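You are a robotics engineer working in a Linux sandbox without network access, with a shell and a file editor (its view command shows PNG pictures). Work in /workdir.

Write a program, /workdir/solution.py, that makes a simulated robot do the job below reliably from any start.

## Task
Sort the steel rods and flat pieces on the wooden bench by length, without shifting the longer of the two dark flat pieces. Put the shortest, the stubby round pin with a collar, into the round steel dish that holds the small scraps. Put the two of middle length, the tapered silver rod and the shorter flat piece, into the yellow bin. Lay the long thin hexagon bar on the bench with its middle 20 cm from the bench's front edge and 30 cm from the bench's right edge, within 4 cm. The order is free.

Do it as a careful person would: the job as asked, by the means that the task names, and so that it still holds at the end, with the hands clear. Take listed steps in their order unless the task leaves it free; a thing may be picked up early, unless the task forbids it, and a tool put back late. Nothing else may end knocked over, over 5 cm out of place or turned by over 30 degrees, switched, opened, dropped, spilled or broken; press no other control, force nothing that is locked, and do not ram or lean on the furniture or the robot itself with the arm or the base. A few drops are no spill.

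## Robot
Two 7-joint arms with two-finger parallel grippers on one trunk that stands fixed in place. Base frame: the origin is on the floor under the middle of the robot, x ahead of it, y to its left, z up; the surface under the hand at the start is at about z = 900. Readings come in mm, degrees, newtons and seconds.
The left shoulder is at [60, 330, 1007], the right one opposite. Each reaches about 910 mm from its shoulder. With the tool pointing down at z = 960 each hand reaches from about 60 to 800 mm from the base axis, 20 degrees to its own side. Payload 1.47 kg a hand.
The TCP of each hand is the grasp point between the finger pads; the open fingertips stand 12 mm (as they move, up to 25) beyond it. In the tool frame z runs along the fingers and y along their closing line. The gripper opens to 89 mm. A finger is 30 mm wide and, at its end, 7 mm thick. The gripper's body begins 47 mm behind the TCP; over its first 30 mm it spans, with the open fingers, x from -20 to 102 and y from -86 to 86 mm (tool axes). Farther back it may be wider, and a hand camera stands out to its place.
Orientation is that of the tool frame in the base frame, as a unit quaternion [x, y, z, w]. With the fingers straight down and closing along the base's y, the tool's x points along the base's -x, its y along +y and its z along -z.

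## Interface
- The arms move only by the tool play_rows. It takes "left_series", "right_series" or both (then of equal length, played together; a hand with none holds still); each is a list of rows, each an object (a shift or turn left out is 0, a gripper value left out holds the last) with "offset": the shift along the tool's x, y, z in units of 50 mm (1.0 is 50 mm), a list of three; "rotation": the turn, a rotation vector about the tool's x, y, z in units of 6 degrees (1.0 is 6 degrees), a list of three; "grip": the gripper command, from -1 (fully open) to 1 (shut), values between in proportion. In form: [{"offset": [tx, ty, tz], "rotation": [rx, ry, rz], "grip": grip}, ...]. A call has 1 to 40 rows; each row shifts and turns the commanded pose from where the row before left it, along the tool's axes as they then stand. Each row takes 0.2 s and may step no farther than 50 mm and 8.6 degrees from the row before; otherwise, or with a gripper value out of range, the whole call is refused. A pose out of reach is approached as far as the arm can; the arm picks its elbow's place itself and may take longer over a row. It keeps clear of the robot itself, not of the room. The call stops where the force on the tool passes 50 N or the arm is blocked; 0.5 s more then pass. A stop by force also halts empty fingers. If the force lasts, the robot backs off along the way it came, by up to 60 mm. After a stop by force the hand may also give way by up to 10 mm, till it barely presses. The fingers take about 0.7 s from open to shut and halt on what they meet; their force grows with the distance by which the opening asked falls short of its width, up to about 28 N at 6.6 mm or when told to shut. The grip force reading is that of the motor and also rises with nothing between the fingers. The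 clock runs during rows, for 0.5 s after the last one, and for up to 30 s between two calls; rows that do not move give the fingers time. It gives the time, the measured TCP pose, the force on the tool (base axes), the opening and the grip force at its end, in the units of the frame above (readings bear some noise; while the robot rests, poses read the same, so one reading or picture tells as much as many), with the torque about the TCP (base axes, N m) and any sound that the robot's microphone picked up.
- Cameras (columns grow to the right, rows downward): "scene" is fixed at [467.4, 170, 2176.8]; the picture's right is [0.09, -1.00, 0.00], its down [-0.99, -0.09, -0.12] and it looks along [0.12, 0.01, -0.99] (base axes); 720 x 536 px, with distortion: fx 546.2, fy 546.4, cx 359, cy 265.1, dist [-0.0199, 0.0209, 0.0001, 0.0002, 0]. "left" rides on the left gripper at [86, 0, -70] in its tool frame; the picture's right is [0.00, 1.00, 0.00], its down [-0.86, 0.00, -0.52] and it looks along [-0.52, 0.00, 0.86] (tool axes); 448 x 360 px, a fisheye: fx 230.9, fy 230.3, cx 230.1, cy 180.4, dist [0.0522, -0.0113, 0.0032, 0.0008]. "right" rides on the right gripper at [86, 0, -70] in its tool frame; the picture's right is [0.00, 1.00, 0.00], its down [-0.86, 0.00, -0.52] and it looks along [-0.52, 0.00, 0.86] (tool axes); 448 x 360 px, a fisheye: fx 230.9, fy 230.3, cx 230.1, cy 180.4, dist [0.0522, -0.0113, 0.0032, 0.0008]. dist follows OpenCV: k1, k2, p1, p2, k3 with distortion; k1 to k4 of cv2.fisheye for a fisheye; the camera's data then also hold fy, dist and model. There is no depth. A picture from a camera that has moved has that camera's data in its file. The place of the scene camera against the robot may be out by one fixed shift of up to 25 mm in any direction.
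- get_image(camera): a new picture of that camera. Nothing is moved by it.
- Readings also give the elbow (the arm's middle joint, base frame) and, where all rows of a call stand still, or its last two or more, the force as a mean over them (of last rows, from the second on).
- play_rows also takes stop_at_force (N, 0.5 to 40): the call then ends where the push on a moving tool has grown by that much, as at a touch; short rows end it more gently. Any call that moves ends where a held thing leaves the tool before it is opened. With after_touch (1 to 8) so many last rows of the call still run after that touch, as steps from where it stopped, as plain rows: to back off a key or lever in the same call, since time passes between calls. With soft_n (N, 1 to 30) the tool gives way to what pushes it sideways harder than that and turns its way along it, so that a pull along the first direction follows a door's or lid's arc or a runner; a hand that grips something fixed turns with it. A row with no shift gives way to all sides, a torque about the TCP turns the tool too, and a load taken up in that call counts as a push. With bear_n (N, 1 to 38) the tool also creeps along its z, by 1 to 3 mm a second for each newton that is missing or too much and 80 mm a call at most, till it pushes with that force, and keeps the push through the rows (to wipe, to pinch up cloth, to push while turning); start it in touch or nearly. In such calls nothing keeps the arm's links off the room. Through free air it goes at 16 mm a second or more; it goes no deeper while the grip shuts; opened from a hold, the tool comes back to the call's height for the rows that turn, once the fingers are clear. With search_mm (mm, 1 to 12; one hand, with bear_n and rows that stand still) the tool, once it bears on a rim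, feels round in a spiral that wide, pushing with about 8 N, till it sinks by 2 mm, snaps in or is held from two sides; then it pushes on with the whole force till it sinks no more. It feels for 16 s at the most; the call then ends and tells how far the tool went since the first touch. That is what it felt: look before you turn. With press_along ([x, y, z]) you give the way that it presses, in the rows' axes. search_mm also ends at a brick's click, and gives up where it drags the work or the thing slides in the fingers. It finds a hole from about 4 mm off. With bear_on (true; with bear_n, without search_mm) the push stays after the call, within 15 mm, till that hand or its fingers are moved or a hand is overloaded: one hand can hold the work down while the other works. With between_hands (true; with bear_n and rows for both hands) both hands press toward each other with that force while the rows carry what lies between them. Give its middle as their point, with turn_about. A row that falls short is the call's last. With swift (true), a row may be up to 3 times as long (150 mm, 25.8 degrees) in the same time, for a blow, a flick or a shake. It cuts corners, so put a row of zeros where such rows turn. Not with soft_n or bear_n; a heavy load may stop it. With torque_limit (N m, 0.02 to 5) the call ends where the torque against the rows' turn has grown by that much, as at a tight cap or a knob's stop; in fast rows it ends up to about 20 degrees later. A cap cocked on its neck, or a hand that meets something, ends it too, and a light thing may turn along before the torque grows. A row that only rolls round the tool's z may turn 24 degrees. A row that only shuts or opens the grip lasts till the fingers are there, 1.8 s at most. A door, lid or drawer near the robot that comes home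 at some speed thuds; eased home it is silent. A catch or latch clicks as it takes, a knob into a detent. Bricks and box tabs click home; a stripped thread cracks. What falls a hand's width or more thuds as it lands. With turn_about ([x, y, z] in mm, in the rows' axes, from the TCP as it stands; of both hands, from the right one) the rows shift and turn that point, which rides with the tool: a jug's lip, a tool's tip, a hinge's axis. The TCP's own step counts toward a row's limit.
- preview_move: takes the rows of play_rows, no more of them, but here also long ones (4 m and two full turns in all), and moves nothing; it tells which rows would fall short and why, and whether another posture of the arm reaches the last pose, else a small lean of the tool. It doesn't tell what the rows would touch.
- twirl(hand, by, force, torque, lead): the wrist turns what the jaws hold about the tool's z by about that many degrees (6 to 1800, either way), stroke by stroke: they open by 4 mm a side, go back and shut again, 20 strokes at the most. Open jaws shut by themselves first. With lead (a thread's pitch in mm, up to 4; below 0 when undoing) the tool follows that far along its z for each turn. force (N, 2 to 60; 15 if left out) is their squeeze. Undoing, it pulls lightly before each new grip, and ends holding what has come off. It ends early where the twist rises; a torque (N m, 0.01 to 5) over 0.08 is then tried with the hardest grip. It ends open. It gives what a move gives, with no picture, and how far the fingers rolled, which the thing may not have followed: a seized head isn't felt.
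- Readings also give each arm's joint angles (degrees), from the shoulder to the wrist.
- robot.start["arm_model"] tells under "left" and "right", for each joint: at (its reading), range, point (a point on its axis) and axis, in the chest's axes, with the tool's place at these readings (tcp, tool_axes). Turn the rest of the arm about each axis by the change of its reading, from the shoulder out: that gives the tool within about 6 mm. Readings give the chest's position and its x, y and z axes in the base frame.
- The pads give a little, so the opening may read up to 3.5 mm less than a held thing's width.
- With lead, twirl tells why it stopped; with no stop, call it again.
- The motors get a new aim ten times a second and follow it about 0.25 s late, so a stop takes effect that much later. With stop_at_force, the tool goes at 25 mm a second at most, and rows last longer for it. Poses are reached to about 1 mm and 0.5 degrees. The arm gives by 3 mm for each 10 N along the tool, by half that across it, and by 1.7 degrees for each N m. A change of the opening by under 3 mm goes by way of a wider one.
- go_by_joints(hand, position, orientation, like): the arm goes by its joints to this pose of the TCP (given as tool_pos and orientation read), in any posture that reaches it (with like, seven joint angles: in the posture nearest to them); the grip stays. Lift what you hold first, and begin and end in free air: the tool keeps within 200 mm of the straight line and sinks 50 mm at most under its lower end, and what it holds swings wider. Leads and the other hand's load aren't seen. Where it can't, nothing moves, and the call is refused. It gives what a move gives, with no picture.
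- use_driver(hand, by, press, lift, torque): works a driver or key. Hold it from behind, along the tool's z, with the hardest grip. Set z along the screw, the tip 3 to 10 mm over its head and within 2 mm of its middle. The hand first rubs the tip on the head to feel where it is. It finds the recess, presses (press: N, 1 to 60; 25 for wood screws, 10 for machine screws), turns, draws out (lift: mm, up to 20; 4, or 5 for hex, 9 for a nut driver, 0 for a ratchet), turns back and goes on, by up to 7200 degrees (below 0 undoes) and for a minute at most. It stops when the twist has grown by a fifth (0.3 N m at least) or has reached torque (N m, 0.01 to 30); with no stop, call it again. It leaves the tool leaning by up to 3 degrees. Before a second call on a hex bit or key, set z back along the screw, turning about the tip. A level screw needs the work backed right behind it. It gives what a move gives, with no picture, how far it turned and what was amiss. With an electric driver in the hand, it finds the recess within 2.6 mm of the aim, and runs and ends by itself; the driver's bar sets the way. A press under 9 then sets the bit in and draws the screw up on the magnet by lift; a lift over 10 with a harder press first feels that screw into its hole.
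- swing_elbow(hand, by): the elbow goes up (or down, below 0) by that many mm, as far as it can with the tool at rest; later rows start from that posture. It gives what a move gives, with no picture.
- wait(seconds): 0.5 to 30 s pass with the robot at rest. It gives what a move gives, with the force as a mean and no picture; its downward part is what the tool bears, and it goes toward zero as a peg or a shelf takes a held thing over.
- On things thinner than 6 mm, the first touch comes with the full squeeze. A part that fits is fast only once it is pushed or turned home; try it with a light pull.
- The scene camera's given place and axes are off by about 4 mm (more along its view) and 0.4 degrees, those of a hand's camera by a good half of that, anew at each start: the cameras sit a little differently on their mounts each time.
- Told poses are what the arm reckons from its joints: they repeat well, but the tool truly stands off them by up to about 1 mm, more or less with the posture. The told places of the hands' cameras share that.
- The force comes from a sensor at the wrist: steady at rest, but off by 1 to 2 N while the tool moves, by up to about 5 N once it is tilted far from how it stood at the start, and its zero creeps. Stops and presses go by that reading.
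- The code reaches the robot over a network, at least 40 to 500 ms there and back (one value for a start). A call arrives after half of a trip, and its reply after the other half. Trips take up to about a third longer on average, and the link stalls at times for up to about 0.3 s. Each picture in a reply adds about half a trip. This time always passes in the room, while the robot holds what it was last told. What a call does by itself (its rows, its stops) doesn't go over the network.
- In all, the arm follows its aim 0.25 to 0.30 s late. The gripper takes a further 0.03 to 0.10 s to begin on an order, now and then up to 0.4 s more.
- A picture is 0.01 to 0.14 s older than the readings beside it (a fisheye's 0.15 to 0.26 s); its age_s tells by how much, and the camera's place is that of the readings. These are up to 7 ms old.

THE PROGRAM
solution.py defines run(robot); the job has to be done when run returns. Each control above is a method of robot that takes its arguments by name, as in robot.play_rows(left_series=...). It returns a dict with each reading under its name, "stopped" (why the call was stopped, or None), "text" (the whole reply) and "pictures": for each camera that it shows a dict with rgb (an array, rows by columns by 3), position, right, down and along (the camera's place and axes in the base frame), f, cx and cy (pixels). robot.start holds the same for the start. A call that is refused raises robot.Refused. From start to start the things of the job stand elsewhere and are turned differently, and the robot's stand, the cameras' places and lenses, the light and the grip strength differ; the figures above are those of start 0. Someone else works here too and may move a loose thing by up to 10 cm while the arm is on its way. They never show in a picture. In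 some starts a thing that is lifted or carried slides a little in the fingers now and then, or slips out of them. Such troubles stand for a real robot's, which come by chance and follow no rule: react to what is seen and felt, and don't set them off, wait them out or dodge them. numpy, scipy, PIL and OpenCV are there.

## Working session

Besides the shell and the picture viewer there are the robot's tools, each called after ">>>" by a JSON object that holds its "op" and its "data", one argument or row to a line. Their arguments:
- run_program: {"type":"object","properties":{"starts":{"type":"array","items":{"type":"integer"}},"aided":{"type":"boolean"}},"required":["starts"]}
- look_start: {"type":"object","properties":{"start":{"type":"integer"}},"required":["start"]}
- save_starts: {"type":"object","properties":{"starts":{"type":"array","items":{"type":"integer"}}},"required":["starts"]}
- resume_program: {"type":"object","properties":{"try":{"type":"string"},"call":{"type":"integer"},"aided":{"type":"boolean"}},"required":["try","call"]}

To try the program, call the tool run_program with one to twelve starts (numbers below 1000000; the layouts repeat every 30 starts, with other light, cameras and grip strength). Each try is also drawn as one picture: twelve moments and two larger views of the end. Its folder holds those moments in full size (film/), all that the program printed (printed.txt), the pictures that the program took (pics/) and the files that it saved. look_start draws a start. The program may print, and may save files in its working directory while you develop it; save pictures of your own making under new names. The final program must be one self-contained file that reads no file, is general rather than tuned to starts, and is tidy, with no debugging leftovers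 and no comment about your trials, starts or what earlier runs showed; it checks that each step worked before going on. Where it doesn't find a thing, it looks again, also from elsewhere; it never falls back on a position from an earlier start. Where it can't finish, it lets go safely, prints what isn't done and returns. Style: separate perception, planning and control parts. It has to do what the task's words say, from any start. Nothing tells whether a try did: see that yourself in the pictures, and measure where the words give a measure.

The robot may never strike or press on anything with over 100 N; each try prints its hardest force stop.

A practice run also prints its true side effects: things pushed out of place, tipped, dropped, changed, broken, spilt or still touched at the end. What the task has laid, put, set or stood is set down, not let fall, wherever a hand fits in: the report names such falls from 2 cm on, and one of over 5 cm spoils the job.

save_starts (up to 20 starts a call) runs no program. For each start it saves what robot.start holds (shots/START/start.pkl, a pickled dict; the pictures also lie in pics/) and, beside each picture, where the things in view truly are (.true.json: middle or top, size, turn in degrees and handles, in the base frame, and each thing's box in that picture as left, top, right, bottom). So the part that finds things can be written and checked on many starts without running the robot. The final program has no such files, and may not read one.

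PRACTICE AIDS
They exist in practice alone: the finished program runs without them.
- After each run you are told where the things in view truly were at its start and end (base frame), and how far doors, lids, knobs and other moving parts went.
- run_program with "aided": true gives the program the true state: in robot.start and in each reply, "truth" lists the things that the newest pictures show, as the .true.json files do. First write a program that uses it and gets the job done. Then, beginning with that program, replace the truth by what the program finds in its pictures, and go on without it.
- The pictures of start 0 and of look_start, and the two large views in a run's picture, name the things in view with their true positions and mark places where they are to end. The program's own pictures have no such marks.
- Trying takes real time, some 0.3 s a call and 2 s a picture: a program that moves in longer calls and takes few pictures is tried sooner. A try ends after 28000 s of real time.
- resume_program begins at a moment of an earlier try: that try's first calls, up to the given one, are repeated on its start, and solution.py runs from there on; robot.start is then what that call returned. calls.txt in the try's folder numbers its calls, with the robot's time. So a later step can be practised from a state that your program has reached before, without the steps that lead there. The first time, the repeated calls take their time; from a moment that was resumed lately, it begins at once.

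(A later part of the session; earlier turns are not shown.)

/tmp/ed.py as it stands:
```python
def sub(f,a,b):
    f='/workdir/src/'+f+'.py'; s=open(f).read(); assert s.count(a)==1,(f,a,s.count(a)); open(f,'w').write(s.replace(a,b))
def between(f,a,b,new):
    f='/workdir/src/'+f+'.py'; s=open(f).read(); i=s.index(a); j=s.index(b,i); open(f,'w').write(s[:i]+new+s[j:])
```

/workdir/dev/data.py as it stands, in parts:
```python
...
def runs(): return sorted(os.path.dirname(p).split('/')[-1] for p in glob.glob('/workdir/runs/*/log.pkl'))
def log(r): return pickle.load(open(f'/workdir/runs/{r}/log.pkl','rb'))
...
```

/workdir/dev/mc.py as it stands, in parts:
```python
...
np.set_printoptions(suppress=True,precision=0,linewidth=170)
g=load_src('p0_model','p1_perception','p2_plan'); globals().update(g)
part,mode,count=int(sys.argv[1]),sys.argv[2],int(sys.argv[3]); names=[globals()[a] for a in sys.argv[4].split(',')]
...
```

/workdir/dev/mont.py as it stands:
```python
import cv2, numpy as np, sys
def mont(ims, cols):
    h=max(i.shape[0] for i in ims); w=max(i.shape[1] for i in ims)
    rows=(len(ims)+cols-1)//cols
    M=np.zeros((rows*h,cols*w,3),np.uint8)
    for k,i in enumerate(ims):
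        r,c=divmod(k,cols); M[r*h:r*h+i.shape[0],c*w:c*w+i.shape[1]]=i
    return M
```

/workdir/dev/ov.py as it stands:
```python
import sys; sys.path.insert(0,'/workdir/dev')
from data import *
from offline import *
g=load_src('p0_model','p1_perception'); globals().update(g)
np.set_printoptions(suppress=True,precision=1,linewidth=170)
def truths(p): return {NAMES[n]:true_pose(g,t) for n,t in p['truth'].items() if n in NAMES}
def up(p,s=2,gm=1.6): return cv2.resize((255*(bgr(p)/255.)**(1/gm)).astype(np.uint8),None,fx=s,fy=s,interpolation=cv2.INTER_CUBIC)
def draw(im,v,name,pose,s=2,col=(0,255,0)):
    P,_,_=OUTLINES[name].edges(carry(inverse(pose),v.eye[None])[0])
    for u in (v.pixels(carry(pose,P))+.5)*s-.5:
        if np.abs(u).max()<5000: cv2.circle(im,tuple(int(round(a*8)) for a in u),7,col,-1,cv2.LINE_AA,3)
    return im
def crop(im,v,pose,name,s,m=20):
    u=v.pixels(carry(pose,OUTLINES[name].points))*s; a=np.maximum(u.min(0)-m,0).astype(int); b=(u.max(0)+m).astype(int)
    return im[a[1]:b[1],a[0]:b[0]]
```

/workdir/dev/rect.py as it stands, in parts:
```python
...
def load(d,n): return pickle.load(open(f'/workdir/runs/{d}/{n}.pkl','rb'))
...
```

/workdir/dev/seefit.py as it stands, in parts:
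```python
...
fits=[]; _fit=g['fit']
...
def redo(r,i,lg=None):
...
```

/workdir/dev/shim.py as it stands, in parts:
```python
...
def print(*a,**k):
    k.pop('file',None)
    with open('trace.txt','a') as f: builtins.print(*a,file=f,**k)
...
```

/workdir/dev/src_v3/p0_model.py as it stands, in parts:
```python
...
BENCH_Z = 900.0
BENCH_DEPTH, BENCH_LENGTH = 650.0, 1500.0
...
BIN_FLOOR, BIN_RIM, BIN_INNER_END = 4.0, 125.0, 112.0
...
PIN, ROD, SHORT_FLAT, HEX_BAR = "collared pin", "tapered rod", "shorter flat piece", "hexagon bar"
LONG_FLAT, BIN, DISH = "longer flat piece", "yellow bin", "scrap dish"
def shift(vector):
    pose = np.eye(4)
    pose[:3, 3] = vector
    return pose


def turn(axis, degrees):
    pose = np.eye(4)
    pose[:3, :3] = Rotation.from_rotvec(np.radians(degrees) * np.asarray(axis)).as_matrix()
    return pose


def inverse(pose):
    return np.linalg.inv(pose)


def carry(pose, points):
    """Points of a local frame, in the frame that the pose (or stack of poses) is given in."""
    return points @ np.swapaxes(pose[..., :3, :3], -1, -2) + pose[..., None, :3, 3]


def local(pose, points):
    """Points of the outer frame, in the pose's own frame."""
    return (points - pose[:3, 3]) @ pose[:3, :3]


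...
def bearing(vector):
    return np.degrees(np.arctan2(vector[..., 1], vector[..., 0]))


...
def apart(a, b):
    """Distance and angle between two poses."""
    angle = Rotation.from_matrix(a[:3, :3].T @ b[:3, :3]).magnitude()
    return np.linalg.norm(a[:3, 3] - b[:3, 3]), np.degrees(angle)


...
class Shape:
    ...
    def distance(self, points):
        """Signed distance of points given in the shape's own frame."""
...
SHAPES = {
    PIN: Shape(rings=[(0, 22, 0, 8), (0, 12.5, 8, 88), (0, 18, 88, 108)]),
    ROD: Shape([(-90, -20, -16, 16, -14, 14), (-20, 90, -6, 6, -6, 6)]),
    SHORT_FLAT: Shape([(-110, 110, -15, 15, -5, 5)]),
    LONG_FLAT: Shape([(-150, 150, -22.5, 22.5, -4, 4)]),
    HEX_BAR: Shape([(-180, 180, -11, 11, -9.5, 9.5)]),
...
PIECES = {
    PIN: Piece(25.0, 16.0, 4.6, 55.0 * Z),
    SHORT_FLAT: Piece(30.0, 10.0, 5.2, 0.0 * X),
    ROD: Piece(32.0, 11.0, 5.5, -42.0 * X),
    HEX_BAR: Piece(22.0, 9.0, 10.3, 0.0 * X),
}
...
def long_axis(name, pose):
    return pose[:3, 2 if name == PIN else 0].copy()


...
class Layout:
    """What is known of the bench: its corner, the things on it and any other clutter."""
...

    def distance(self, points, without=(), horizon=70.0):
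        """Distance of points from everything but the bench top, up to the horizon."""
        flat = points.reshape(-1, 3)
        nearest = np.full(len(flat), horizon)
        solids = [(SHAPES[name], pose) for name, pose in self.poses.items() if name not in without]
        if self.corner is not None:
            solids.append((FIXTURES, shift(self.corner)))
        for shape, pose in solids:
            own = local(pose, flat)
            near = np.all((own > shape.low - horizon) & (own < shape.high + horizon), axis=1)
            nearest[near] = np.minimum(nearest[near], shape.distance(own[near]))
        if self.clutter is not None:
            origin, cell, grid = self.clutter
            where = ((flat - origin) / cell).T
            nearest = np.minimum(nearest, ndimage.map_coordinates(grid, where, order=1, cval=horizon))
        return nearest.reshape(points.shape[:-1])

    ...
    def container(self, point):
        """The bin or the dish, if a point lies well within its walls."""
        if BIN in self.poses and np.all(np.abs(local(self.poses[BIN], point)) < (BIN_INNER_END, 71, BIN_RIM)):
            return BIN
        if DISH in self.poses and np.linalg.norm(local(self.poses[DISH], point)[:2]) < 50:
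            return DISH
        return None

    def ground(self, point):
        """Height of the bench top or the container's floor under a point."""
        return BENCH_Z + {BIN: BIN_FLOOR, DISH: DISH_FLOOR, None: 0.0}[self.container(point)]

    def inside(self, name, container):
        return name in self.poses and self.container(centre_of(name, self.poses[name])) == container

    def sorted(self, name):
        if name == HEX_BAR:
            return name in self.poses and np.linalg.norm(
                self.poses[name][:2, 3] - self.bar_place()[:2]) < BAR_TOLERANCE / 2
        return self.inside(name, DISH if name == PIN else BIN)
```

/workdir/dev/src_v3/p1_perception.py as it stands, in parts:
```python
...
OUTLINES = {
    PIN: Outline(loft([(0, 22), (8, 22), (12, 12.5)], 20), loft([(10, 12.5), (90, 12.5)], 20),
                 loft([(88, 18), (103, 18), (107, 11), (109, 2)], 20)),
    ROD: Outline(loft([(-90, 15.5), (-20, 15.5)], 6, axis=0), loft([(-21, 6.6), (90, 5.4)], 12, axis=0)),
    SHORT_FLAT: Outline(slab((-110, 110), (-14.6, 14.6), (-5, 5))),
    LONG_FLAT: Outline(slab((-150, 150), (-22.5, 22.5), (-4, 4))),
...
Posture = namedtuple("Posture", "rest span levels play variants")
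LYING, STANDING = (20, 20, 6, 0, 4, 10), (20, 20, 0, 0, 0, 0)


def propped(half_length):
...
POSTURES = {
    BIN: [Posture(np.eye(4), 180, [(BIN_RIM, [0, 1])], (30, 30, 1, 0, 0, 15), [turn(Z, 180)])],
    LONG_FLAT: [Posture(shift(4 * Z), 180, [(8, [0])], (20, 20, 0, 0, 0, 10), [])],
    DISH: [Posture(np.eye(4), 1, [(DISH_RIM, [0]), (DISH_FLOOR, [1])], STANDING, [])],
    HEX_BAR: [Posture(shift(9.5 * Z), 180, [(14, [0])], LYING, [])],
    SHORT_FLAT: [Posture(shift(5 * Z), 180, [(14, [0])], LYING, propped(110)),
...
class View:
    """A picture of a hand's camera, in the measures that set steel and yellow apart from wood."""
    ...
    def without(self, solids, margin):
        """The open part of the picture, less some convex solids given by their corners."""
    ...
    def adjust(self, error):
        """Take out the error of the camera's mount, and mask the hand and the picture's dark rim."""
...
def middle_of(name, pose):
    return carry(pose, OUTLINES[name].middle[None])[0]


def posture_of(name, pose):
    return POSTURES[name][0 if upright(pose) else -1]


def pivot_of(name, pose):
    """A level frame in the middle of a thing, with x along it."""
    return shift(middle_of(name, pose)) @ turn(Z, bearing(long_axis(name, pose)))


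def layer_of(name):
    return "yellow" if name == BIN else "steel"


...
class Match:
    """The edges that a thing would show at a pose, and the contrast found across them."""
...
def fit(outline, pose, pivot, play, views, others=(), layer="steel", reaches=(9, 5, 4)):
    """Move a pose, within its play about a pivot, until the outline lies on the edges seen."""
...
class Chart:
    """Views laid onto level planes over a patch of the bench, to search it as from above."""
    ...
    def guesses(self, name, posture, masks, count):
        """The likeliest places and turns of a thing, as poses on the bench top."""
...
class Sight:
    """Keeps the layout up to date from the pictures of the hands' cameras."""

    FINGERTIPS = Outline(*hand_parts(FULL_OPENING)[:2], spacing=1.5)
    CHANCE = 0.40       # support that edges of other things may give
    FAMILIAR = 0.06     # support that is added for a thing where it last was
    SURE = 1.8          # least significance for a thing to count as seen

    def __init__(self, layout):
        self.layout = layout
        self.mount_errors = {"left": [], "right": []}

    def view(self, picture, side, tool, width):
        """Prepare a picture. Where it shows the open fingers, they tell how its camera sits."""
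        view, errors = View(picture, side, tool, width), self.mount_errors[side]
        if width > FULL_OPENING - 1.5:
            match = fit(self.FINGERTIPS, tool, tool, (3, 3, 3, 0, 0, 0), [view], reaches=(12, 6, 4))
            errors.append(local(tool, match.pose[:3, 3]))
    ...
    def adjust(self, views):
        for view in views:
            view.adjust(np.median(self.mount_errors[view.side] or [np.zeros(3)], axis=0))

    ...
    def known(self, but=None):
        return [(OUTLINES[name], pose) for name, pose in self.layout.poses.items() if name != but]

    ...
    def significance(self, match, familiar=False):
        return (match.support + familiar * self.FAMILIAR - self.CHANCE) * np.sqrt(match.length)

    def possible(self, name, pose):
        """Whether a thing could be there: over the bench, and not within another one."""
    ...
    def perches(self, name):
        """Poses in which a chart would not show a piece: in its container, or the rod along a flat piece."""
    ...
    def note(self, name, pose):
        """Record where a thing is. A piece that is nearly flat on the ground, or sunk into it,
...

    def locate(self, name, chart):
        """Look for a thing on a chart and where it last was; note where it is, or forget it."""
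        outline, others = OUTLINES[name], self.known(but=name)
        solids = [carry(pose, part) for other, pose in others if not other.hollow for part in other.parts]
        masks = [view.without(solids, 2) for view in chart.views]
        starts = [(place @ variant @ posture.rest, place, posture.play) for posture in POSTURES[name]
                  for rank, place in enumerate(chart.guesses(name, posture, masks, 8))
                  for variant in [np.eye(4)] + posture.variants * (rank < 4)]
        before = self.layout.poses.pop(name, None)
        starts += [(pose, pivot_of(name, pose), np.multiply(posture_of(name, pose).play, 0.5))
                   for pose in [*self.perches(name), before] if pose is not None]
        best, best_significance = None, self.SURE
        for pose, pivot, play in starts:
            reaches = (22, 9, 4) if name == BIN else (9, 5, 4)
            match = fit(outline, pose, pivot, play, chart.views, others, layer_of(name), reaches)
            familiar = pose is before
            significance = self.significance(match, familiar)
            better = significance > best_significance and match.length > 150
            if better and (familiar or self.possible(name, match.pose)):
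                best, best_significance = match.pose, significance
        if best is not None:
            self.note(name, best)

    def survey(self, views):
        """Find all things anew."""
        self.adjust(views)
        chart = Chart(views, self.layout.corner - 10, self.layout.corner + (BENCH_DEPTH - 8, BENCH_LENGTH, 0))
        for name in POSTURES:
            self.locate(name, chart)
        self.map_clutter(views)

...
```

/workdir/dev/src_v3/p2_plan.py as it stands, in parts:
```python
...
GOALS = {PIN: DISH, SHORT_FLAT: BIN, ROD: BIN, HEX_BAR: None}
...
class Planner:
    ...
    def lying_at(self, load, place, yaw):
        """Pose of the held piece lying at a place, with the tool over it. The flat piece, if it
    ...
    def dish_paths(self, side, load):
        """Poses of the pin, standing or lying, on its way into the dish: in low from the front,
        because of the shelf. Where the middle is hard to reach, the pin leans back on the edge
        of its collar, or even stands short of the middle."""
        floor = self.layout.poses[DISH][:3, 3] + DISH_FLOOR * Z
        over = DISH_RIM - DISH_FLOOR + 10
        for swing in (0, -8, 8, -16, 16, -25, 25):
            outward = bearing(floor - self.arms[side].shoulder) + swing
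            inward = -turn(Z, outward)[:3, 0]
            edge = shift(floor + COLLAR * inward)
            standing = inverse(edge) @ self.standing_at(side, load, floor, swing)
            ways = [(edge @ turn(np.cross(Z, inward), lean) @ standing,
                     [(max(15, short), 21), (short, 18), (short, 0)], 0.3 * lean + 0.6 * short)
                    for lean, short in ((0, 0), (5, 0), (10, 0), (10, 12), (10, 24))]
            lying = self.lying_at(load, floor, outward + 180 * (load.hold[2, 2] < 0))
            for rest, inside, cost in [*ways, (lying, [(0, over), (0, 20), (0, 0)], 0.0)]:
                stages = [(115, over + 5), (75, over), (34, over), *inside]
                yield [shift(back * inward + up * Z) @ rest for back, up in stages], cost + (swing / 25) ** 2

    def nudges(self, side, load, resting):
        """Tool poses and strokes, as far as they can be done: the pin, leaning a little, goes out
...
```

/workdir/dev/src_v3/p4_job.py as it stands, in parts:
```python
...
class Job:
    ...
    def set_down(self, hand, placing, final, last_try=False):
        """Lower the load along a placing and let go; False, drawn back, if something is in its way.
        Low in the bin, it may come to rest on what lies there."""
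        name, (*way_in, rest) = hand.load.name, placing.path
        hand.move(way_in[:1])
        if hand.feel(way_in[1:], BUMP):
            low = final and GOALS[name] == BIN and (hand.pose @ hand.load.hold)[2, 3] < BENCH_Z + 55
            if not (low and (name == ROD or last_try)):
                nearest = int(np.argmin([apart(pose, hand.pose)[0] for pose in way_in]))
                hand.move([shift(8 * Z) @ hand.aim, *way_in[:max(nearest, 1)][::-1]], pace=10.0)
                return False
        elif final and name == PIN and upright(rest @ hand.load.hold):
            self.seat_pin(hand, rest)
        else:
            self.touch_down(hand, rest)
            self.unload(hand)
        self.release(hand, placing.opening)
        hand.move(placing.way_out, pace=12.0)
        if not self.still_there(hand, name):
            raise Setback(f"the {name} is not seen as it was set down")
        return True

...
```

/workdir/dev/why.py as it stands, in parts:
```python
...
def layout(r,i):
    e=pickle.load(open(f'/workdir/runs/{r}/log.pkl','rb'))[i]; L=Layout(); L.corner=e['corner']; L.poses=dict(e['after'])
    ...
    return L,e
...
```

```bash
cd /workdir; export OMP_NUM_THREADS=1; cat dev/data.py; cat > /tmp/t1.py <<'E'
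import sys; sys.path.insert(0,'/workdir/dev')
from seefit import *
for r,i in (('028_start71',1),('028_start71',3),('029_start71',1)):
    lg=log(r); e=lg[i]; L=Layout(); S=Sight(L); vs=[View(*a) for a in e['views']]; S.mount_errors=e['mount']; S.adjust(vs); L.corner=e['corner']; L.poses=dict(e['after'])
    others=S.known(but=PIN); c=np.array([806,274,943.])
    for dy,dyaw,dsl,flip in ((0,0,0,0),(0,0,0,1),(8,0,0,0),(0,8,0,0),(0,0,8,0),(8,8,-8,0),(-8,8,-8,0),(0,14,0,0)):
        p=shift(c+dy*Y)@turn(Z,-20+dyaw)@turn(Y,65+dsl+180*flip)@shift(-55*Z); t=time.time()
        m=g['fit'](OUTLINES[PIN],p,pivot_of(PIN,p),LYING,vs,others)
        print(r,i,(dy,dyaw,dsl,flip),middle_of(PIN,m.pose),f'{bearing(long_axis(PIN,m.pose)):.0f} up {long_axis(PIN,m.pose)[2]:.2f} sup {m.support:.2f} len {m.length:.0f} {time.time()-t:.2f}s')
E
python /tmp/t1.py
```

```text
import sys,glob,pickle,os; sys.path.insert(0,'/workdir/dev')
import numpy as np, cv2
from mont import mont
def runs(): return sorted(os.path.dirname(p).split('/')[-1] for p in glob.glob('/workdir/runs/*/log.pkl'))
def log(r): return pickle.load(open(f'/workdir/runs/{r}/log.pkl','rb'))
def bgr(p): return np.ascontiguousarray(p['rgb'][...,::-1])
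028_start71 1 (0, 0, 0, 0) [808.5 273.6 941.4] -13 up 0.42 sup 0.52 len 993 0.04s
028_start71 1 (0, 0, 0, 1) [800.2 274.5 941.4] 164 up -0.45 sup 0.43 len 977 0.04s
028_start71 1 (8, 0, 0, 0) [810.2 280.5 941. ] -21 up 0.40 sup 0.46 len 983 0.04s
028_start71 1 (0, 8, 0, 0) [808.4 273.6 941.5] -13 up 0.42 sup 0.53 len 993 0.04s
028_start71 1 (0, 0, 8, 0) [807.7 273.8 941.4] -12 up 0.35 sup 0.51 len 987 0.04s
028_start71 1 (8, 8, -8, 0) [810.9 277.9 938.3] -13 up 0.54 sup 0.48 len 1012 0.04s
028_start71 1 (-8, 8, -8, 0) [805.5 266.8 946.8] -12 up 0.55 sup 0.46 len 1020 0.04s
028_start71 1 (0, 14, 0, 0) [808.5 273.4 941. ] -12 up 0.42 sup 0.52 len 998 0.04s
028_start71 3 (0, 0, 0, 0) [808.1 274.  941.8] -14 up 0.42 sup 0.55 len 1850 0.06s
028_start71 3 (0, 0, 0, 1) [801.7 274.7 939.5] 162 up -0.40 sup 0.39 len 1820 0.06s
028_start71 3 (8, 0, 0, 0) [808.6 278.6 943.3] -21 up 0.38 sup 0.44 len 1849 0.06s
028_start71 3 (0, 8, 0, 0) [808.1 273.9 941.8] -14 up 0.42 sup 0.55 len 1850 0.06s
028_start71 3 (0, 0, 8, 0) [808.1 273.9 941.9] -14 up 0.40 sup 0.54 len 1853 0.05s
028_start71 3 (8, 8, -8, 0) [808.4 280.8 943.2] -4 up 0.53 sup 0.39 len 1887 0.06s
028_start71 3 (-8, 8, -8, 0) [807.2 268.5 942.1] -5 up 0.42 sup 0.46 len 1858 0.06s
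028_start71 3 (0, 14, 0, 0) [808.1 273.9 941.7] -13 up 0.43 sup 0.55 len 1850 0.06s
029_start71 1 (0, 0, 0, 0) [810.8 272.8 938.9] -16 up 0.42 sup 0.51 len 1032 0.05s
029_start71 1 (0, 0, 0, 1) [802.7 274.6 937.9] 164 up -0.44 sup 0.43 len 1004 0.04s
029_start71 1 (8, 0, 0, 0) [811.4 282.  943. ] -21 up 0.43 sup 0.44 len 979 0.04s
029_start71 1 (0, 8, 0, 0) [810.7 272.5 939.2] -15 up 0.40 sup 0.51 len 1033 0.05s
029_start71 1 (0, 0, 8, 0) [810.3 272.7 938.9] -14 up 0.36 sup 0.50 len 1028 0.05s
029_start71 1 (8, 8, -8, 0) [811.7 281.4 939.4] -10 up 0.53 sup 0.44 len 1011 0.04s
029_start71 1 (-8, 8, -8, 0) [808.1 265.9 944.7] -14 up 0.53 sup 0.43 len 1053 0.05s
029_start71 1 (0, 14, 0, 0) [810.6 272.1 938.9] -14 up 0.40 sup 0.49 len 1037 0.04s
```

```bash
cd /workdir; cat dev/evalp.py; ls runs/*/log.pkl | wc -l; ls runs/*/log.pkl | cut -d/ -f2 | cut -c1-3 | uniq -c | tr '\n' ' '; cat /tmp/ed.py
```

```text
"""Replays logged looks: evalp.py KINDS PART [run prefixes]. s survey (no prior), f follow, c confirm, w confirm at wrong places, h in hand."""
import sys,time; sys.path.insert(0,'/workdir/dev')
from seefit import *
mid=middle_of
def err(n,p,t):
    d=mid(n,p)-mid(n,t); c=long_axis(n,p)@long_axis(n,t)
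    if n==DISH: a=0
    elif n==PIN: a=abs(np.degrees(np.arccos(np.clip(p[2,2],-1,1))-np.arccos(np.clip(t[2,2],-1,1))))
    else: a=np.degrees(np.arccos(min(1,c if n==ROD else abs(c))))
    return d,a
def replay(r,what):
    lg=log(r); rng=np.random.default_rng(0); mount=None; surveys=0; seen=[]
    for i,e in enumerate(lg):
        k=e['what']; L=Layout(); S=Sight(L); L.corner=e['corner']; L.poses=dict(e['before']); T={}
        if 'mount' in e: mount=e['mount']
        elif k=='survey' and mount is None:
            for a in e['views']: S.view(*a)
            mount=S.mount_errors
        for a in e['views']: T.update(truths(a[0]))
        def views():
            vs=[View(*a) for a in e['views']]; S.mount_errors=mount; S.adjust(vs); fits.clear(); return vs
        if k=='survey' and 's' in what:
            key=np.concatenate([T[n][:3,3] if n in T else np.zeros(3) for n in PIECES])
            if any(np.abs(key-o).max()<15 for o in seen): continue
            seen.append(key); L.poses=L.poses if 'p' in what else {}; vs=views(); ch=Chart(vs,L.corner-10,L.corner+(BENCH_DEPTH-8,BENCH_LENGTH,0))
            for n in POSTURES:
                fits.clear(); S.locate(n,ch); p=L.poses.get(n); s=f'{r} {i} survey {n[:7]} '
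                if n not in T: print(s,'NOTRUTH',p is not None); continue
                ms=[m for o,m in fits if m.length>150 and S.possible(n,m.pose)]
                good=[m for m in ms if np.linalg.norm(err(n,m.pose,T[n])[0])<12]; bad=[m for m in ms if np.linalg.norm(err(n,m.pose,T[n])[0])>40]
                for tag,x in (('true',good),('false',bad)):
                    m=max(x,key=lambda m:(m.support-.4)*m.length**.5,default=None); s+=f'{tag} {m.support:.2f} {m.length:.0f} ' if m else f'{tag} 0 0 '
                if p is None: s+='MISSING'
                else: d,a=err(n,p,T[n]); s+=f'err {d} {a:.1f}'+(' BAD' if np.linalg.norm(d)>7 or a>6 else '')
                print(s,flush=True)
                if p is None or np.linalg.norm(d)>12: L.poses[n]=T[n] if n!=PIN else L.poses.pop(n,T[n])
        elif k in('follow','in_place') and 'f' in what:
            n=e['args'][0]; v=views()[0]; ok=S.in_place(v,n,Load(*e['args'][1]))
            if n in T:
                m=max([m for o,m in fits],key=S.merit); d,a=err(n,L.poses[n],T[n]) if ok else (np.zeros(3),99)
                print(r,i,'follow',n[:7],f'{m.support:.2f} {m.length:.0f} with',e['args'][1][0][:7],'err',T[n][:3,:3].T@d,'prior',T[n][:3,:3].T@err(n,e['before'][n],T[n])[0],f'{a:.1f}','BAD' if np.linalg.norm(d)>5 or a>3 else '')
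        elif k=='confirm' and e['args'][0] in T:
            n=e['args'][0]; moved=np.linalg.norm(err(n,L.poses[n],T[n])[0])
            if 'c' in what:
                v=views()[0]; ok=S.confirm(v,n); m=([f for o,f in fits if f.pose is L.poses[n]] or [max([f for o,f in fits],key=S.merit)])[0]; d,a=err(n,m.pose,T[n])
                print(r,i,'confirm',n[:7],ok,f'{m.support:.2f} {m.length:.0f} w {v.width:.0f} h {v.tool[2,3]-900:.0f} moved {moved:.0f} err {d} {a:.1f}','BAD' if ok!=(moved<9) or (ok and np.linalg.norm(d)>6) else '')
            if 'w' in what and not L.sorted(n) and moved<9:
                v=views()[0]; P=e['before'][n]; c=mid(n,P)
                for _ in range(3):
                    a=rng.uniform(0,6.3); dd=rng.uniform(20,100)
                    L.poses[n]=shift(c+dd*np.array([np.cos(a),np.sin(a),0]))@turn(Z,rng.uniform(-15,15))@shift(-c)@P; fits.clear()
                    ok=S.confirm(v,n); m=([f for o,f in fits if f.pose is L.poses[n]] or [max([f for o,f in fits],key=S.merit)])[0]
                    print(r,i,'wrong',n[:7],ok,f'{m.support:.2f} {m.length:.0f} off {dd:.0f}','BAD' if ok else '')
        elif k=='in_hand' and 'h' in what:
            ld=Load(*e['args'][0]); n=ld.name; a=e['views'][0]
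            if n not in T: continue
            if n!=PIN and i and any(x['what']=='in_hand' for x in lg[max(i-3,0):i]):
                ld=Load(*[x for x in lg[max(i-3,0):i] if x['what']=='in_hand'][0]['args'][0])
            new=S.in_hand(views()[0],ld); p=a[2]@new.hold; q=a[2]@ld.hold
            tilt=[t['tilt'] for k,t in a[0]['truth'].items() if NAMES.get(k)==n][0]; tl=lambda p:np.degrees(np.arccos(min(1,p[2,2])))
            d=a[2][:3,:3].T@(mid(n,p)-mid(n,T[n])); d0=a[2][:3,:3].T@(mid(n,q)-mid(n,T[n])); m=Match(OUTLINES[n],p,[View(*a)] and views())
            print(r,i,'hand',n[:7],f'{m.support:.2f} {m.length:.0f} err',d,'prior err',d0,f'tilt {tilt} mine {tl(p):.1f} prior {tl(q):.1f}','same' if new is ld else 'CHANGED','BAD' if np.linalg.norm(d)>5 or abs(tilt-tl(p))>3 else '',flush=True)
if __name__=='__main__':
    rs=[r for r in runs() if len(sys.argv)<4 or any(r.startswith(x) for x in sys.argv[3:])]
    for r in rs[int(sys.argv[2])::2]: replay(r,sys.argv[1])
64
      1 006       6 007       8 008       2 012       9 013       4 014       6 015       1 017       6 018       1 019       1 020       2 023       6 024       6 025       3 027       1 028       1 029 def sub(f,a,b):
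    f='/workdir/src/'+f+'.py'; s=open(f).read(); assert s.count(a)==1,(f,a,s.count(a)); open(f,'w').write(s.replace(a,b))
def between(f,a,b,new):
    f='/workdir/src/'+f+'.py'; s=open(f).read(); i=s.index(a); j=s.index(b,i); open(f,'w').write(s[:i]+new+s[j:])
```

```bash
cd /workdir; export OMP_NUM_THREADS=1; PYTHONPATH=/tmp python - <<'E'
from ed import *
between('p1_perception','    def locate(self, name, chart):','    def survey(self, views):','''    def refine(self, name, match, views):
        """Climb from the fit of a lying piece to a better one close by: with an end raised, lowered
        or moved aside, or turned end for end. Thus a piece is found that leans on something."""
        outline, rest = OUTLINES[name], posture_of(name, match.pose).rest
        angle = np.degrees(END_STEP / 2 / outline.radius)
        steps = [turn(Z, 180), shift(END_STEP * X), shift(-END_STEP * X)]
        steps += [shift(END_STEP / 2 * side * way) @ turn(np.cross(X, way), sense * angle)
                  for way, side, sense in product((Y, Z), (1, -1), (1, 0, -1))]
        for _ in range(6):
            starts = [match.pose @ inverse(rest) @ step @ rest for step in steps]
            best = max((fit(outline, start, pivot_of(name, start), np.multiply(LYING, 0.5), views, self.known(but=name))
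                        for start in starts), key=self.significance)
            if self.significance(best) < self.significance(match) + self.CLEARLY_BETTER:
                break
            match = best
        return match

    def buried(self, name, pose):
        """Whether a piece would lie in the bin, out of sight under another one."""
        above = [other for other in PIECES if other != name and self.layout.inside(other, BIN)
                 and self.layout.poses[other][2, 3] > pose[2, 3]]
        return bool(above) and self.layout.container(pose[:3, 3]) == BIN

    def locate(self, name, chart):
        """Look for a thing on a chart and where it last was; note where it is, or forget it."""
        outline, others = OUTLINES[name], self.known(but=name)
        solids = [carry(pose, part) for other, pose in others if not other.hollow for part in other.parts]
        masks = [view.without(solids, 2) for view in chart.views]
        starts = [(place @ variant @ posture.rest, place, posture.play) for posture in POSTURES[name]
                  for rank, place in enumerate(chart.guesses(name, posture, masks, 8))
                  for variant in [np.eye(4)] + posture.variants * (rank < 4)]
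        before = self.layout.poses.pop(name, None)
        starts += [(pose, pivot_of(name, pose), np.multiply(posture_of(name, pose).play, 0.5))
                   for pose in [*self.perches(name), before] if pose is not None]
        reaches = (22, 9, 4) if name == BIN else (9, 5, 4)
        found = [(fit(outline, pose, pivot, play, chart.views, others, layer_of(name), reaches), pose is before)
                 for pose, pivot, play in starts]
        found = self.likeliest(name, found)
        if found and found[0][0].support < self.PLAIN and name in PIECES:
            found = self.likeliest(name, found + [(self.refine(name, match, chart.views), False) for match, _ in found[:3]
                                                  if posture_of(name, match.pose).play == LYING])
        if found and self.significance(*found[0]) > self.SURE:
            self.note(name, found[0][0].pose)
        elif before is not None and self.buried(name, before):
            self.layout.poses[name] = before

    def likeliest(self, name, found):
        """Those pairs of a match and whether it is familiar that could be true, the best first."""
        return sorted(((match, familiar) for match, familiar in found
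                       if match.length > 150 and (familiar or self.possible(name, match.pose))),
                      key=lambda pair: -self.significance(*pair))

''')
sub('p1_perception','''    SURE = 1.8          # least significance for a thing to count as seen
''','''    SURE = 1.8          # least significance for a thing to count as seen
    PLAIN = 0.65        # support that leaves no doubt about a pose
    CLEARLY_BETTER = 0.4
''')
sub('p1_perception','''LYING, STANDING = (20, 20, 6, 0, 4, 10), (20, 20, 0, 0, 0, 0)
''','''LYING, STANDING = (20, 20, 6, 0, 4, 10), (20, 20, 0, 0, 0, 0)
END_STEP = 14.0     # about as far as the end of a piece may be off for a fit to find it
''')
E
cat > /tmp/t2.py <<'E'
import sys; sys.path.insert(0,'/workdir/dev')
from seefit import *
for r,i in (('028_start71',1),('028_start71',3),('029_start71',1)):
    t=time.time(); e,L,S,vs,T,res=redo(r,i); print(r,i,f'{time.time()-t:.0f}s')
    for n in PIECES:
        p=L.poses.get(n)
        if p is None: print('  ',n,'MISSING'); continue
        m=Match(OUTLINES[n],p,vs,S.known(but=n))
        print('  ',n,middle_of(n,p)-middle_of(n,T[n]),f'{bearing(long_axis(n,p)):.0f} up {long_axis(n,p)[2]:.2f} sup {m.support:.2f}')
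E
python /tmp/t2.py
```

```text
028_start71 1 24s
   collared pin [  6.2   3.1 -10.7] -12 up 0.38 sup 0.57
   shorter flat piece [-3.9 23.7  3.9] 100 up -0.06 sup 0.73
   tapered rod [  0.4  -0.1 -10. ] 100 up 0.00 sup 0.66
   hexagon bar [-0.8  1.1 -0.5] 135 up 0.00 sup 0.54
028_start71 3 29s
   collared pin [ 2.  -0.5 -0.1] -13 up 0.41 sup 0.55
   shorter flat piece [ 3.6 -7.   0. ] 101 up 0.00 sup 0.60
   tapered rod [ 0.6  1.3 -3.1] 102 up 0.00 sup 0.64
   hexagon bar [-0.4  1.4 -0.5] 135 up 0.00 sup 0.58
029_start71 1 22s
   collared pin [ -0.3   7.3 -25.7] 173 up -0.12 sup 0.46
   shorter flat piece [-55.9  -8.1  -9. ] 102 up 0.07 sup 0.77
   tapered rod [  4.2   1.3 -10. ] 101 up 0.00 sup 0.72
   hexagon bar [-0.2  0.5 -0.5] 135 up 0.00 sup 0.58
```

```bash
cd /workdir; export OMP_NUM_THREADS=1; cp dev/src_v3/p1_perception.py src/; PYTHONPATH=/tmp python - <<'E'
from ed import *
between('p1_perception','    def locate(self, name, chart):','    def survey(self, views):','''    def leaning(self, name, place):
        """The pose of a piece that is let down along the x of a level frame on the bench top, if
        it comes to lean on the bin or the dish."""
        rest = POSTURES[name][-1 if name == PIN else 0].rest
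        end, _, height = carry(rest, OUTLINES[name].points).max(axis=0) * (1, 0, 0.5)
        along, up = np.meshgrid(np.arange(-end, end, 2.0), np.arange(0, BIN_RIM + 20, 2.0))
        points = carry(place, np.dstack([along, 0 * up, up]).reshape(-1, 3))
        gaps = np.min([SHAPES[thing].distance(local(self.layout.poses[thing], points))
                       for thing in (BIN, DISH) if thing in self.layout.poses], axis=0).reshape(up.shape)
        least = np.where(gaps < min(height, PIECES[name].width / 2), up, 0).max(axis=0)
        least = np.maximum(least, [self.layout.ground(point) - BENCH_Z + height for point in points[:len(least)]])
        slopes = np.radians(np.arange(-45, 46, 3))[:, None]
        needed = np.where(np.abs(along[0]) <= end * np.cos(slopes), least - along[0] * np.tan(slopes), 0).max(axis=1)
        slope = np.degrees(slopes[needed.argmin(), 0])
        if needed.min() < height + BIN_FLOOR + 5:
            return None
        return place @ shift(needed.min() * Z) @ turn(Y, -slope) @ shift(-height * Z) @ rest

    def leanings(self, name, pose):
        """The ways in which a piece may lean on the bin or the dish close to a pose."""
        pivot, swing = pivot_of(name, pose), np.degrees(8 / OUTLINES[name].radius)
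        pivot[2, 3] = BENCH_Z
        places = [pivot @ shift((14 * along, 8 * aside, 0)) @ turn(Z, swing * yaw + facing)
                  for along, aside, yaw in product(range(-1, 2), range(-2, 3), range(-2, 3))
                  for facing in range(0, posture_of(name, pose).span, 180)]
        return [pose for pose in (self.leaning(name, place) for place in places) if pose is not None]

    def buried(self, name, pose):
        """Whether a piece would lie in the bin, out of sight under another one."""
        above = [other for other in PIECES if other != name and self.layout.inside(other, BIN)
                 and self.layout.poses[other][2, 3] > pose[2, 3]]
        return bool(above) and self.layout.container(pose[:3, 3]) == BIN

    def locate(self, name, chart):
        """Look for a thing on a chart and where it last was; note where it is, or forget it."""
        outline, others = OUTLINES[name], self.known(but=name)
        solids = [carry(pose, part) for other, pose in others if not other.hollow for part in other.parts]
        masks = [view.without(solids, 2) for view in chart.views]
        starts = [(place @ variant @ posture.rest, place, posture.play) for posture in POSTURES[name]
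                  for rank, place in enumerate(chart.guesses(name, posture, masks, 8))
                  for variant in [np.eye(4)] + posture.variants * (rank < 4)]
        before = self.layout.poses.pop(name, None)
        starts += [(pose, pivot_of(name, pose), np.multiply(posture_of(name, pose).play, 0.5))
                   for pose in [*self.perches(name), before] if pose is not None]
        reaches = (22, 9, 4) if name == BIN else (9, 5, 4)
        found = self.likeliest(name, [(fit(outline, pose, pivot, play, chart.views, others, layer_of(name), reaches),
                                       pose is before) for pose, pivot, play in starts])
        if name in PIECES and found and found[0][0].support < self.PLAIN:
            poses = self.leanings(name, found[0][0].pose)
            found = self.likeliest(name, found + [(fit(outline, pose, pivot_of(name, pose), LEANING, chart.views, others), False)
                                                  for pose in poses])
        if found and self.significance(*found[0]) > self.SURE:
            self.note(name, found[0][0].pose)
        elif before is not None and self.buried(name, before):
            self.layout.poses[name] = before

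    def likeliest(self, name, found):
        """Those pairs of a match and whether it is familiar that could be true, the best first."""
        return sorted(((match, familiar) for match, familiar in found
                       if match.length > 150 and (familiar or self.possible(name, match.pose))),
                      key=lambda pair: -self.significance(*pair))

''')
sub('p1_perception','''    SURE = 1.8          # least significance for a thing to count as seen
''','''    SURE = 1.8          # least significance for a thing to count as seen
    PLAIN = 0.65        # support that leaves no doubt about a pose
''')
sub('p1_perception','''LYING, STANDING = (20, 20, 6, 0, 4, 10), (20, 20, 0, 0, 0, 0)
''','''LYING, STANDING, LEANING = (20, 20, 6, 0, 4, 10), (20, 20, 0, 0, 0, 0), (8, 8, 2, 0, 2, 6)
''')
E
python /tmp/t2.py
```

```text
028_start71 1 26s
   collared pin [ 2.2 -0.7 -0.9] -11 up 0.38 sup 0.52
   shorter flat piece [-0.6  2.9  0. ] 100 up 0.00 sup 0.68
   tapered rod [ 0.1 -0.6 -2.4] 102 up 0.01 sup 0.68
   hexagon bar [-1.   1.3 -0.5] 135 up 0.00 sup 0.54
028_start71 3 30s
   collared pin [ 2.1 -0.5 -0.7] -13 up 0.40 sup 0.54
   shorter flat piece [1.3 3.2 0. ] 101 up 0.00 sup 0.65
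   tapered rod [ 0.6  1.3 -3.1] 102 up 0.00 sup 0.64
   hexagon bar [-0.4  1.4 -0.5] 135 up 0.00 sup 0.58
029_start71 1 25s
   collared pin [ 4.  -2.4 -3.1] -15 up 0.34 sup 0.50
   shorter flat piece [3.3 4.5 0. ] 101 up 0.00 sup 0.77
   tapered rod [ 1.6  0.2 -1.3] 102 up 0.01 sup 0.69
   hexagon bar [-0.3  0.6 -0.5] 135 up 0.00 sup 0.58
```

```bash
cd /workdir; export OMP_NUM_THREADS=1; PYTHONPATH=/tmp python - <<'E'
from ed import *
between('p1_perception','    def leaning(self, name, place):','    def buried(self, name, pose):','''    def let_down(self, name, place):
        """How a piece settles if it is let down along the x of a frame on the bench top; None
        unless it comes to lean on the bin or the dish."""
        rest = POSTURES[name][-1 if name == PIN else 0].rest
        end, _, height = carry(rest, OUTLINES[name].points).max(axis=0) * (1, 0, 0.5)
        along, up = np.meshgrid(np.arange(-end, end, 2.0), np.arange(0, BIN_RIM + 20, 2.0))
        points = carry(place, np.dstack([along, 0 * up, up]))
        gaps = self.layout.distance(points, without=(*PIECES, LONG_FLAT), horizon=20.0, clutter=False)
        lowest = np.maximum(np.where(gaps < min(height, PIECES[name].width / 2), up, 0).max(axis=0),
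                            [self.layout.ground(point) - BENCH_Z + height for point in points[0]])
        slopes = np.radians(np.arange(-45, 46, 3))[:, None]
        middles = np.where(np.abs(along[0]) <= end * np.cos(slopes), lowest - along[0] * np.tan(slopes), 0).max(axis=1)
        if middles.min() < height + BIN_FLOOR + 5:
            return None
        slope = np.degrees(slopes[middles.argmin(), 0])
        return place @ shift(middles.min() * Z) @ turn(Y, -slope) @ shift(-height * Z) @ rest

    def leanings(self, name, pose):
        """The ways in which a piece may lean on the bin or the dish close to a lying pose."""
        pivot, swing = pivot_of(name, pose), np.degrees(8 / OUTLINES[name].radius)
        pivot[2, 3] = BENCH_Z
        poses = [self.let_down(name, pivot @ shift((14 * along, 8 * aside, 0)) @ turn(Z, swing * yaw + facing))
                 for along, aside, yaw in product(range(-1, 2), range(-2, 3), range(-2, 3))
                 for facing in range(0, posture_of(name, pose).span, 180)]
        return [pose for pose in poses if pose is not None]

''')
between('p1_perception','''        reaches = (22, 9, 4) if name == BIN else (9, 5, 4)
        found = self.likeliest''','    def survey(self, views):','''        reaches = (22, 9, 4) if name == BIN else (9, 5, 4)

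        def best_of(starts):
            found = [(0.0, None)]
            for pose, pivot, play in starts:
                match = fit(outline, pose, pivot, play, chart.views, others, layer_of(name), reaches)
                if match.length > 150 and (pose is before or self.possible(name, match.pose)):
                    found.append((self.significance(match, familiar=pose is before), match))
            return max(found, key=lambda entry: entry[0])

        significance, best = best_of(starts)
        if best is not None and best.support < self.PLAIN and name in PIECES and posture_of(name, best.pose).play == LYING:
            leaning = best_of((pose, pivot_of(name, pose), LEANING) for pose in self.leanings(name, best.pose))
            if leaning[0] > significance + self.UNUSUAL:
                significance, best = leaning
        if significance > self.SURE:
            self.note(name, best.pose)
        elif before is not None and self.buried(name, before):
            self.layout.poses[name] = before

''')
sub('p1_perception','found = [(0.0, None)]','found = [(-np.inf, None)]')
sub('p1_perception','''    PLAIN = 0.65        # support that leaves no doubt about a pose
''','''    PLAIN = 0.65        # support that leaves no doubt about a pose
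    UNUSUAL = 0.5       # significance that counts against a piece leaning on the bin or the dish
''')
sub('p0_model','def distance(self, points, without=(), horizon=70.0):','def distance(self, points, without=(), horizon=70.0, clutter=True):')
sub('p0_model','        if self.clutter is not None:\n','        if clutter and self.clutter is not None:\n')
# more room over the rim for a pin that is carried lying
sub('p2_plan','''            lying = self.lying_at(load, floor, outward + 180 * (load.hold[2, 2] < 0))
            for rest, inside, cost in [*ways, (lying, [(0, over), (0, 20), (0, 0)], 0.0)]:
                stages = [(115, over + 5), (75, over), (34, over), *inside]
                yield [shift(back * inward + up * Z) @ rest for back, up in stages], cost + (swing / 25) ** 2
''','''            lying = self.lying_at(load, floor, outward + 180 * (load.hold[2, 2] < 0))
            ways += [(lying, over + spare, [(0, over + spare), (0, 24), (0, 0)], (16 - spare) / 8) for spare in (16, 0)]
            for rest, height, inside, cost in ways:
                stages = [(115, height + 5), (75, height), (34, height), *inside]
                yield [shift(back * inward + up * Z) @ rest for back, up in stages], cost + (swing / 25) ** 2
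''')
sub('p2_plan','''            ways = [(edge @ turn(np.cross(Z, inward), lean) @ standing,
''','''            ways = [(edge @ turn(np.cross(Z, inward), lean) @ standing, over,
''')
sub('p2_plan','''        of its collar, or even stands short of the middle."""''','''        of its collar, or even stands short of the middle. Lying, it gets room to sag."""''')
sub('p4_job','''            low = final and GOALS[name] == BIN and (hand.pose @ hand.load.hold)[2, 3] < BENCH_Z + 55
            if not (low and (name == ROD or last_try)):
''','''            height, planned = ((tool @ hand.load.hold)[2, 3] for tool in (hand.pose, rest))
            low_enough = BENCH_Z + 55 if name == ROD or last_try else planned + 18
            if not (final and GOALS[name] == BIN and height < low_enough):
''')
E
python /tmp/t2.py; cat > /tmp/t3.py <<'E'
import sys; sys.path.insert(0,'/workdir/dev')
from seefit import *
rs=[r for r in runs() if int(r[:3])>=13]
for r in rs[int(sys.argv[1])::2]:
    lg=log(r); seen=[]
    for i,e in enumerate(lg):
        if e['what']!='survey' or 'mount' not in e: continue
        T={}; R={}
        for a in e['views']: T.update(truths(a[0])); R.update({NAMES[k]:t for k,t in a[0]['truth'].items() if k in NAMES})
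        key=np.concatenate([T[n][:3,3] if n in T else np.zeros(3) for n in PIECES])
        if any(np.abs(key-o).max()<15 for o in seen): continue
        seen.append(key)
        if i<=1 and int(r[:3])%2: continue
        L=Layout(); S=Sight(L); L.corner=e['corner']; vs=[View(*a) for a in e['views']]; S.mount_errors=e['mount']; S.adjust(vs)
        ch=Chart(vs,L.corner-10,L.corner+(BENCH_DEPTH-8,BENCH_LENGTH,0)); L.poses=dict(e['before'])
        for n in POSTURES:
            if n not in PIECES:
                if n in e['after']: L.poses[n]=e['after'][n]
                continue
            fits.clear(); t=time.time(); S.locate(n,ch); p=L.poses.get(n); o=e['after'].get(n)
            if n not in T: continue
            er=lambda p:'MISSING' if p is None else f"{middle_of(n,p)-np.array(R[n]['centre'])} up {long_axis(n,p)[2]:.2f}"
            diff=(p is None)!=(o is None) or p is not None and (apart(p,o)[0]>3 or apart(p,o)[1]>3)
            print(r,i,n[:7],len(fits),f'{time.time()-t:.0f}s','DIFF' if diff else 'same','now',er(p),'was',er(o),'true tilt',R[n]['tilt'],'z',R[n]['centre'][2],flush=True)
E
(python /tmp/t3.py 0 > /tmp/r0 2>&1 &  python /tmp/t3.py 1 > /tmp/r1 2>&1 &) ; sleep 420; wc -l /tmp/r0 /tmp/r1; grep -h -E "DIFF|Error" /tmp/r0 /tmp/r1
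```

```text
028_start71 1 31s
   collared pin [ 2.2 -0.7 -0.9] -11 up 0.38 sup 0.52
   shorter flat piece [-0.6  2.9  0. ] 100 up 0.00 sup 0.68
   tapered rod [ 0.1 -0.6 -2.4] 102 up 0.01 sup 0.68
   hexagon bar [-1.   1.3 -0.5] 135 up 0.00 sup 0.54
028_start71 3 41s
   collared pin [ 2.1 -0.5 -0.7] -13 up 0.40 sup 0.54
   shorter flat piece [1.3 3.2 0. ] 101 up 0.00 sup 0.65
   tapered rod [ 0.6  1.3 -3.1] 102 up 0.00 sup 0.64
   hexagon bar [-0.4  1.4 -0.5] 135 up 0.00 sup 0.58
029_start71 1 38s
   collared pin [ 4.  -2.4 -3.1] -15 up 0.34 sup 0.50
   shorter flat piece [3.3 4.5 0. ] 101 up 0.00 sup 0.77
   tapered rod [ 1.6  0.2 -1.3] 102 up 0.01 sup 0.69
   hexagon bar [-0.3  0.6 -0.5] 135 up 0.00 sup 0.58
  127 /tmp/r0
  122 /tmp/r1
  249 total
013_start16 31 tapered 47 3s DIFF now [-0.3 -0.7 -0.2] up 0.00 was [ 3.8 -3.3  1.9] up 0.01 true tilt 0 z 928.0
013_start21 15 shorter 34 4s DIFF now [-1.6  2.1  0. ] up 0.00 was [ 0.1  0.5 -4. ] up 0.00 true tilt 0 z 909.0
013_start21 33 shorter 34 3s DIFF now [-2.6  2.9  0. ] up 0.00 was [ 3.7 -2.8 -4. ] up 0.00 true tilt 0 z 909.0
013_start23 21 shorter 34 4s DIFF now [2.3 1.4 0. ] up 0.00 was [ 2.3  1.4 -4. ] up 0.00 true tilt 0 z 909.0
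013_start23 33 shorter 34 4s DIFF now [ 1.6 -0.8  0. ] up 0.00 was [ 1.6 -0.7 -4. ] up 0.00 true tilt 0 z 909.0
013_start26 19 shorter 34 4s DIFF now [-1.7  3.1  0. ] up 0.00 was [ 87.3 -20.8  -4. ] up 0.00 true tilt 0 z 909.0
013_start26 30 shorter 34 3s DIFF now [-2.2  2.   0. ] up 0.00 was [ 87.9 -21.1  -4. ] up 0.00 true tilt 0 z 909.0
013_start26 39 shorter 34 3s DIFF now [-2.   2.3  0. ] up 0.00 was [ 86.4 -19.2  -4. ] up 0.00 true tilt 0 z 909.0
013_start26 39 tapered 47 2s DIFF now [ -2.2   1.3 -10. ] up 0.00 was [-3.   2.  -5.9] up -0.01 true tilt 0 z 928.0
018_start0 9 tapered 168 9s DIFF now [-26.9  -8.   22.6] up -0.26 was MISSING true tilt 0 z 918.0
018_start2 9 shorter 109 7s DIFF now [ 0.9 17.7 -5.3] up 0.32 was [-23.8  41.4 -39. ] up 0.00 true tilt 21 z 948.0
013_start19 30 shorter 34 4s DIFF now [1.2 0.9 0. ] up 0.00 was [ 1.2  0.8 -4. ] up 0.00 true tilt 0 z 909.0
013_start22 25 shorter 34 4s DIFF now [-0.3  0.2  0. ] up 0.00 was [-0.4  0.1  3.5] up -0.01 true tilt 0 z 909.0
```

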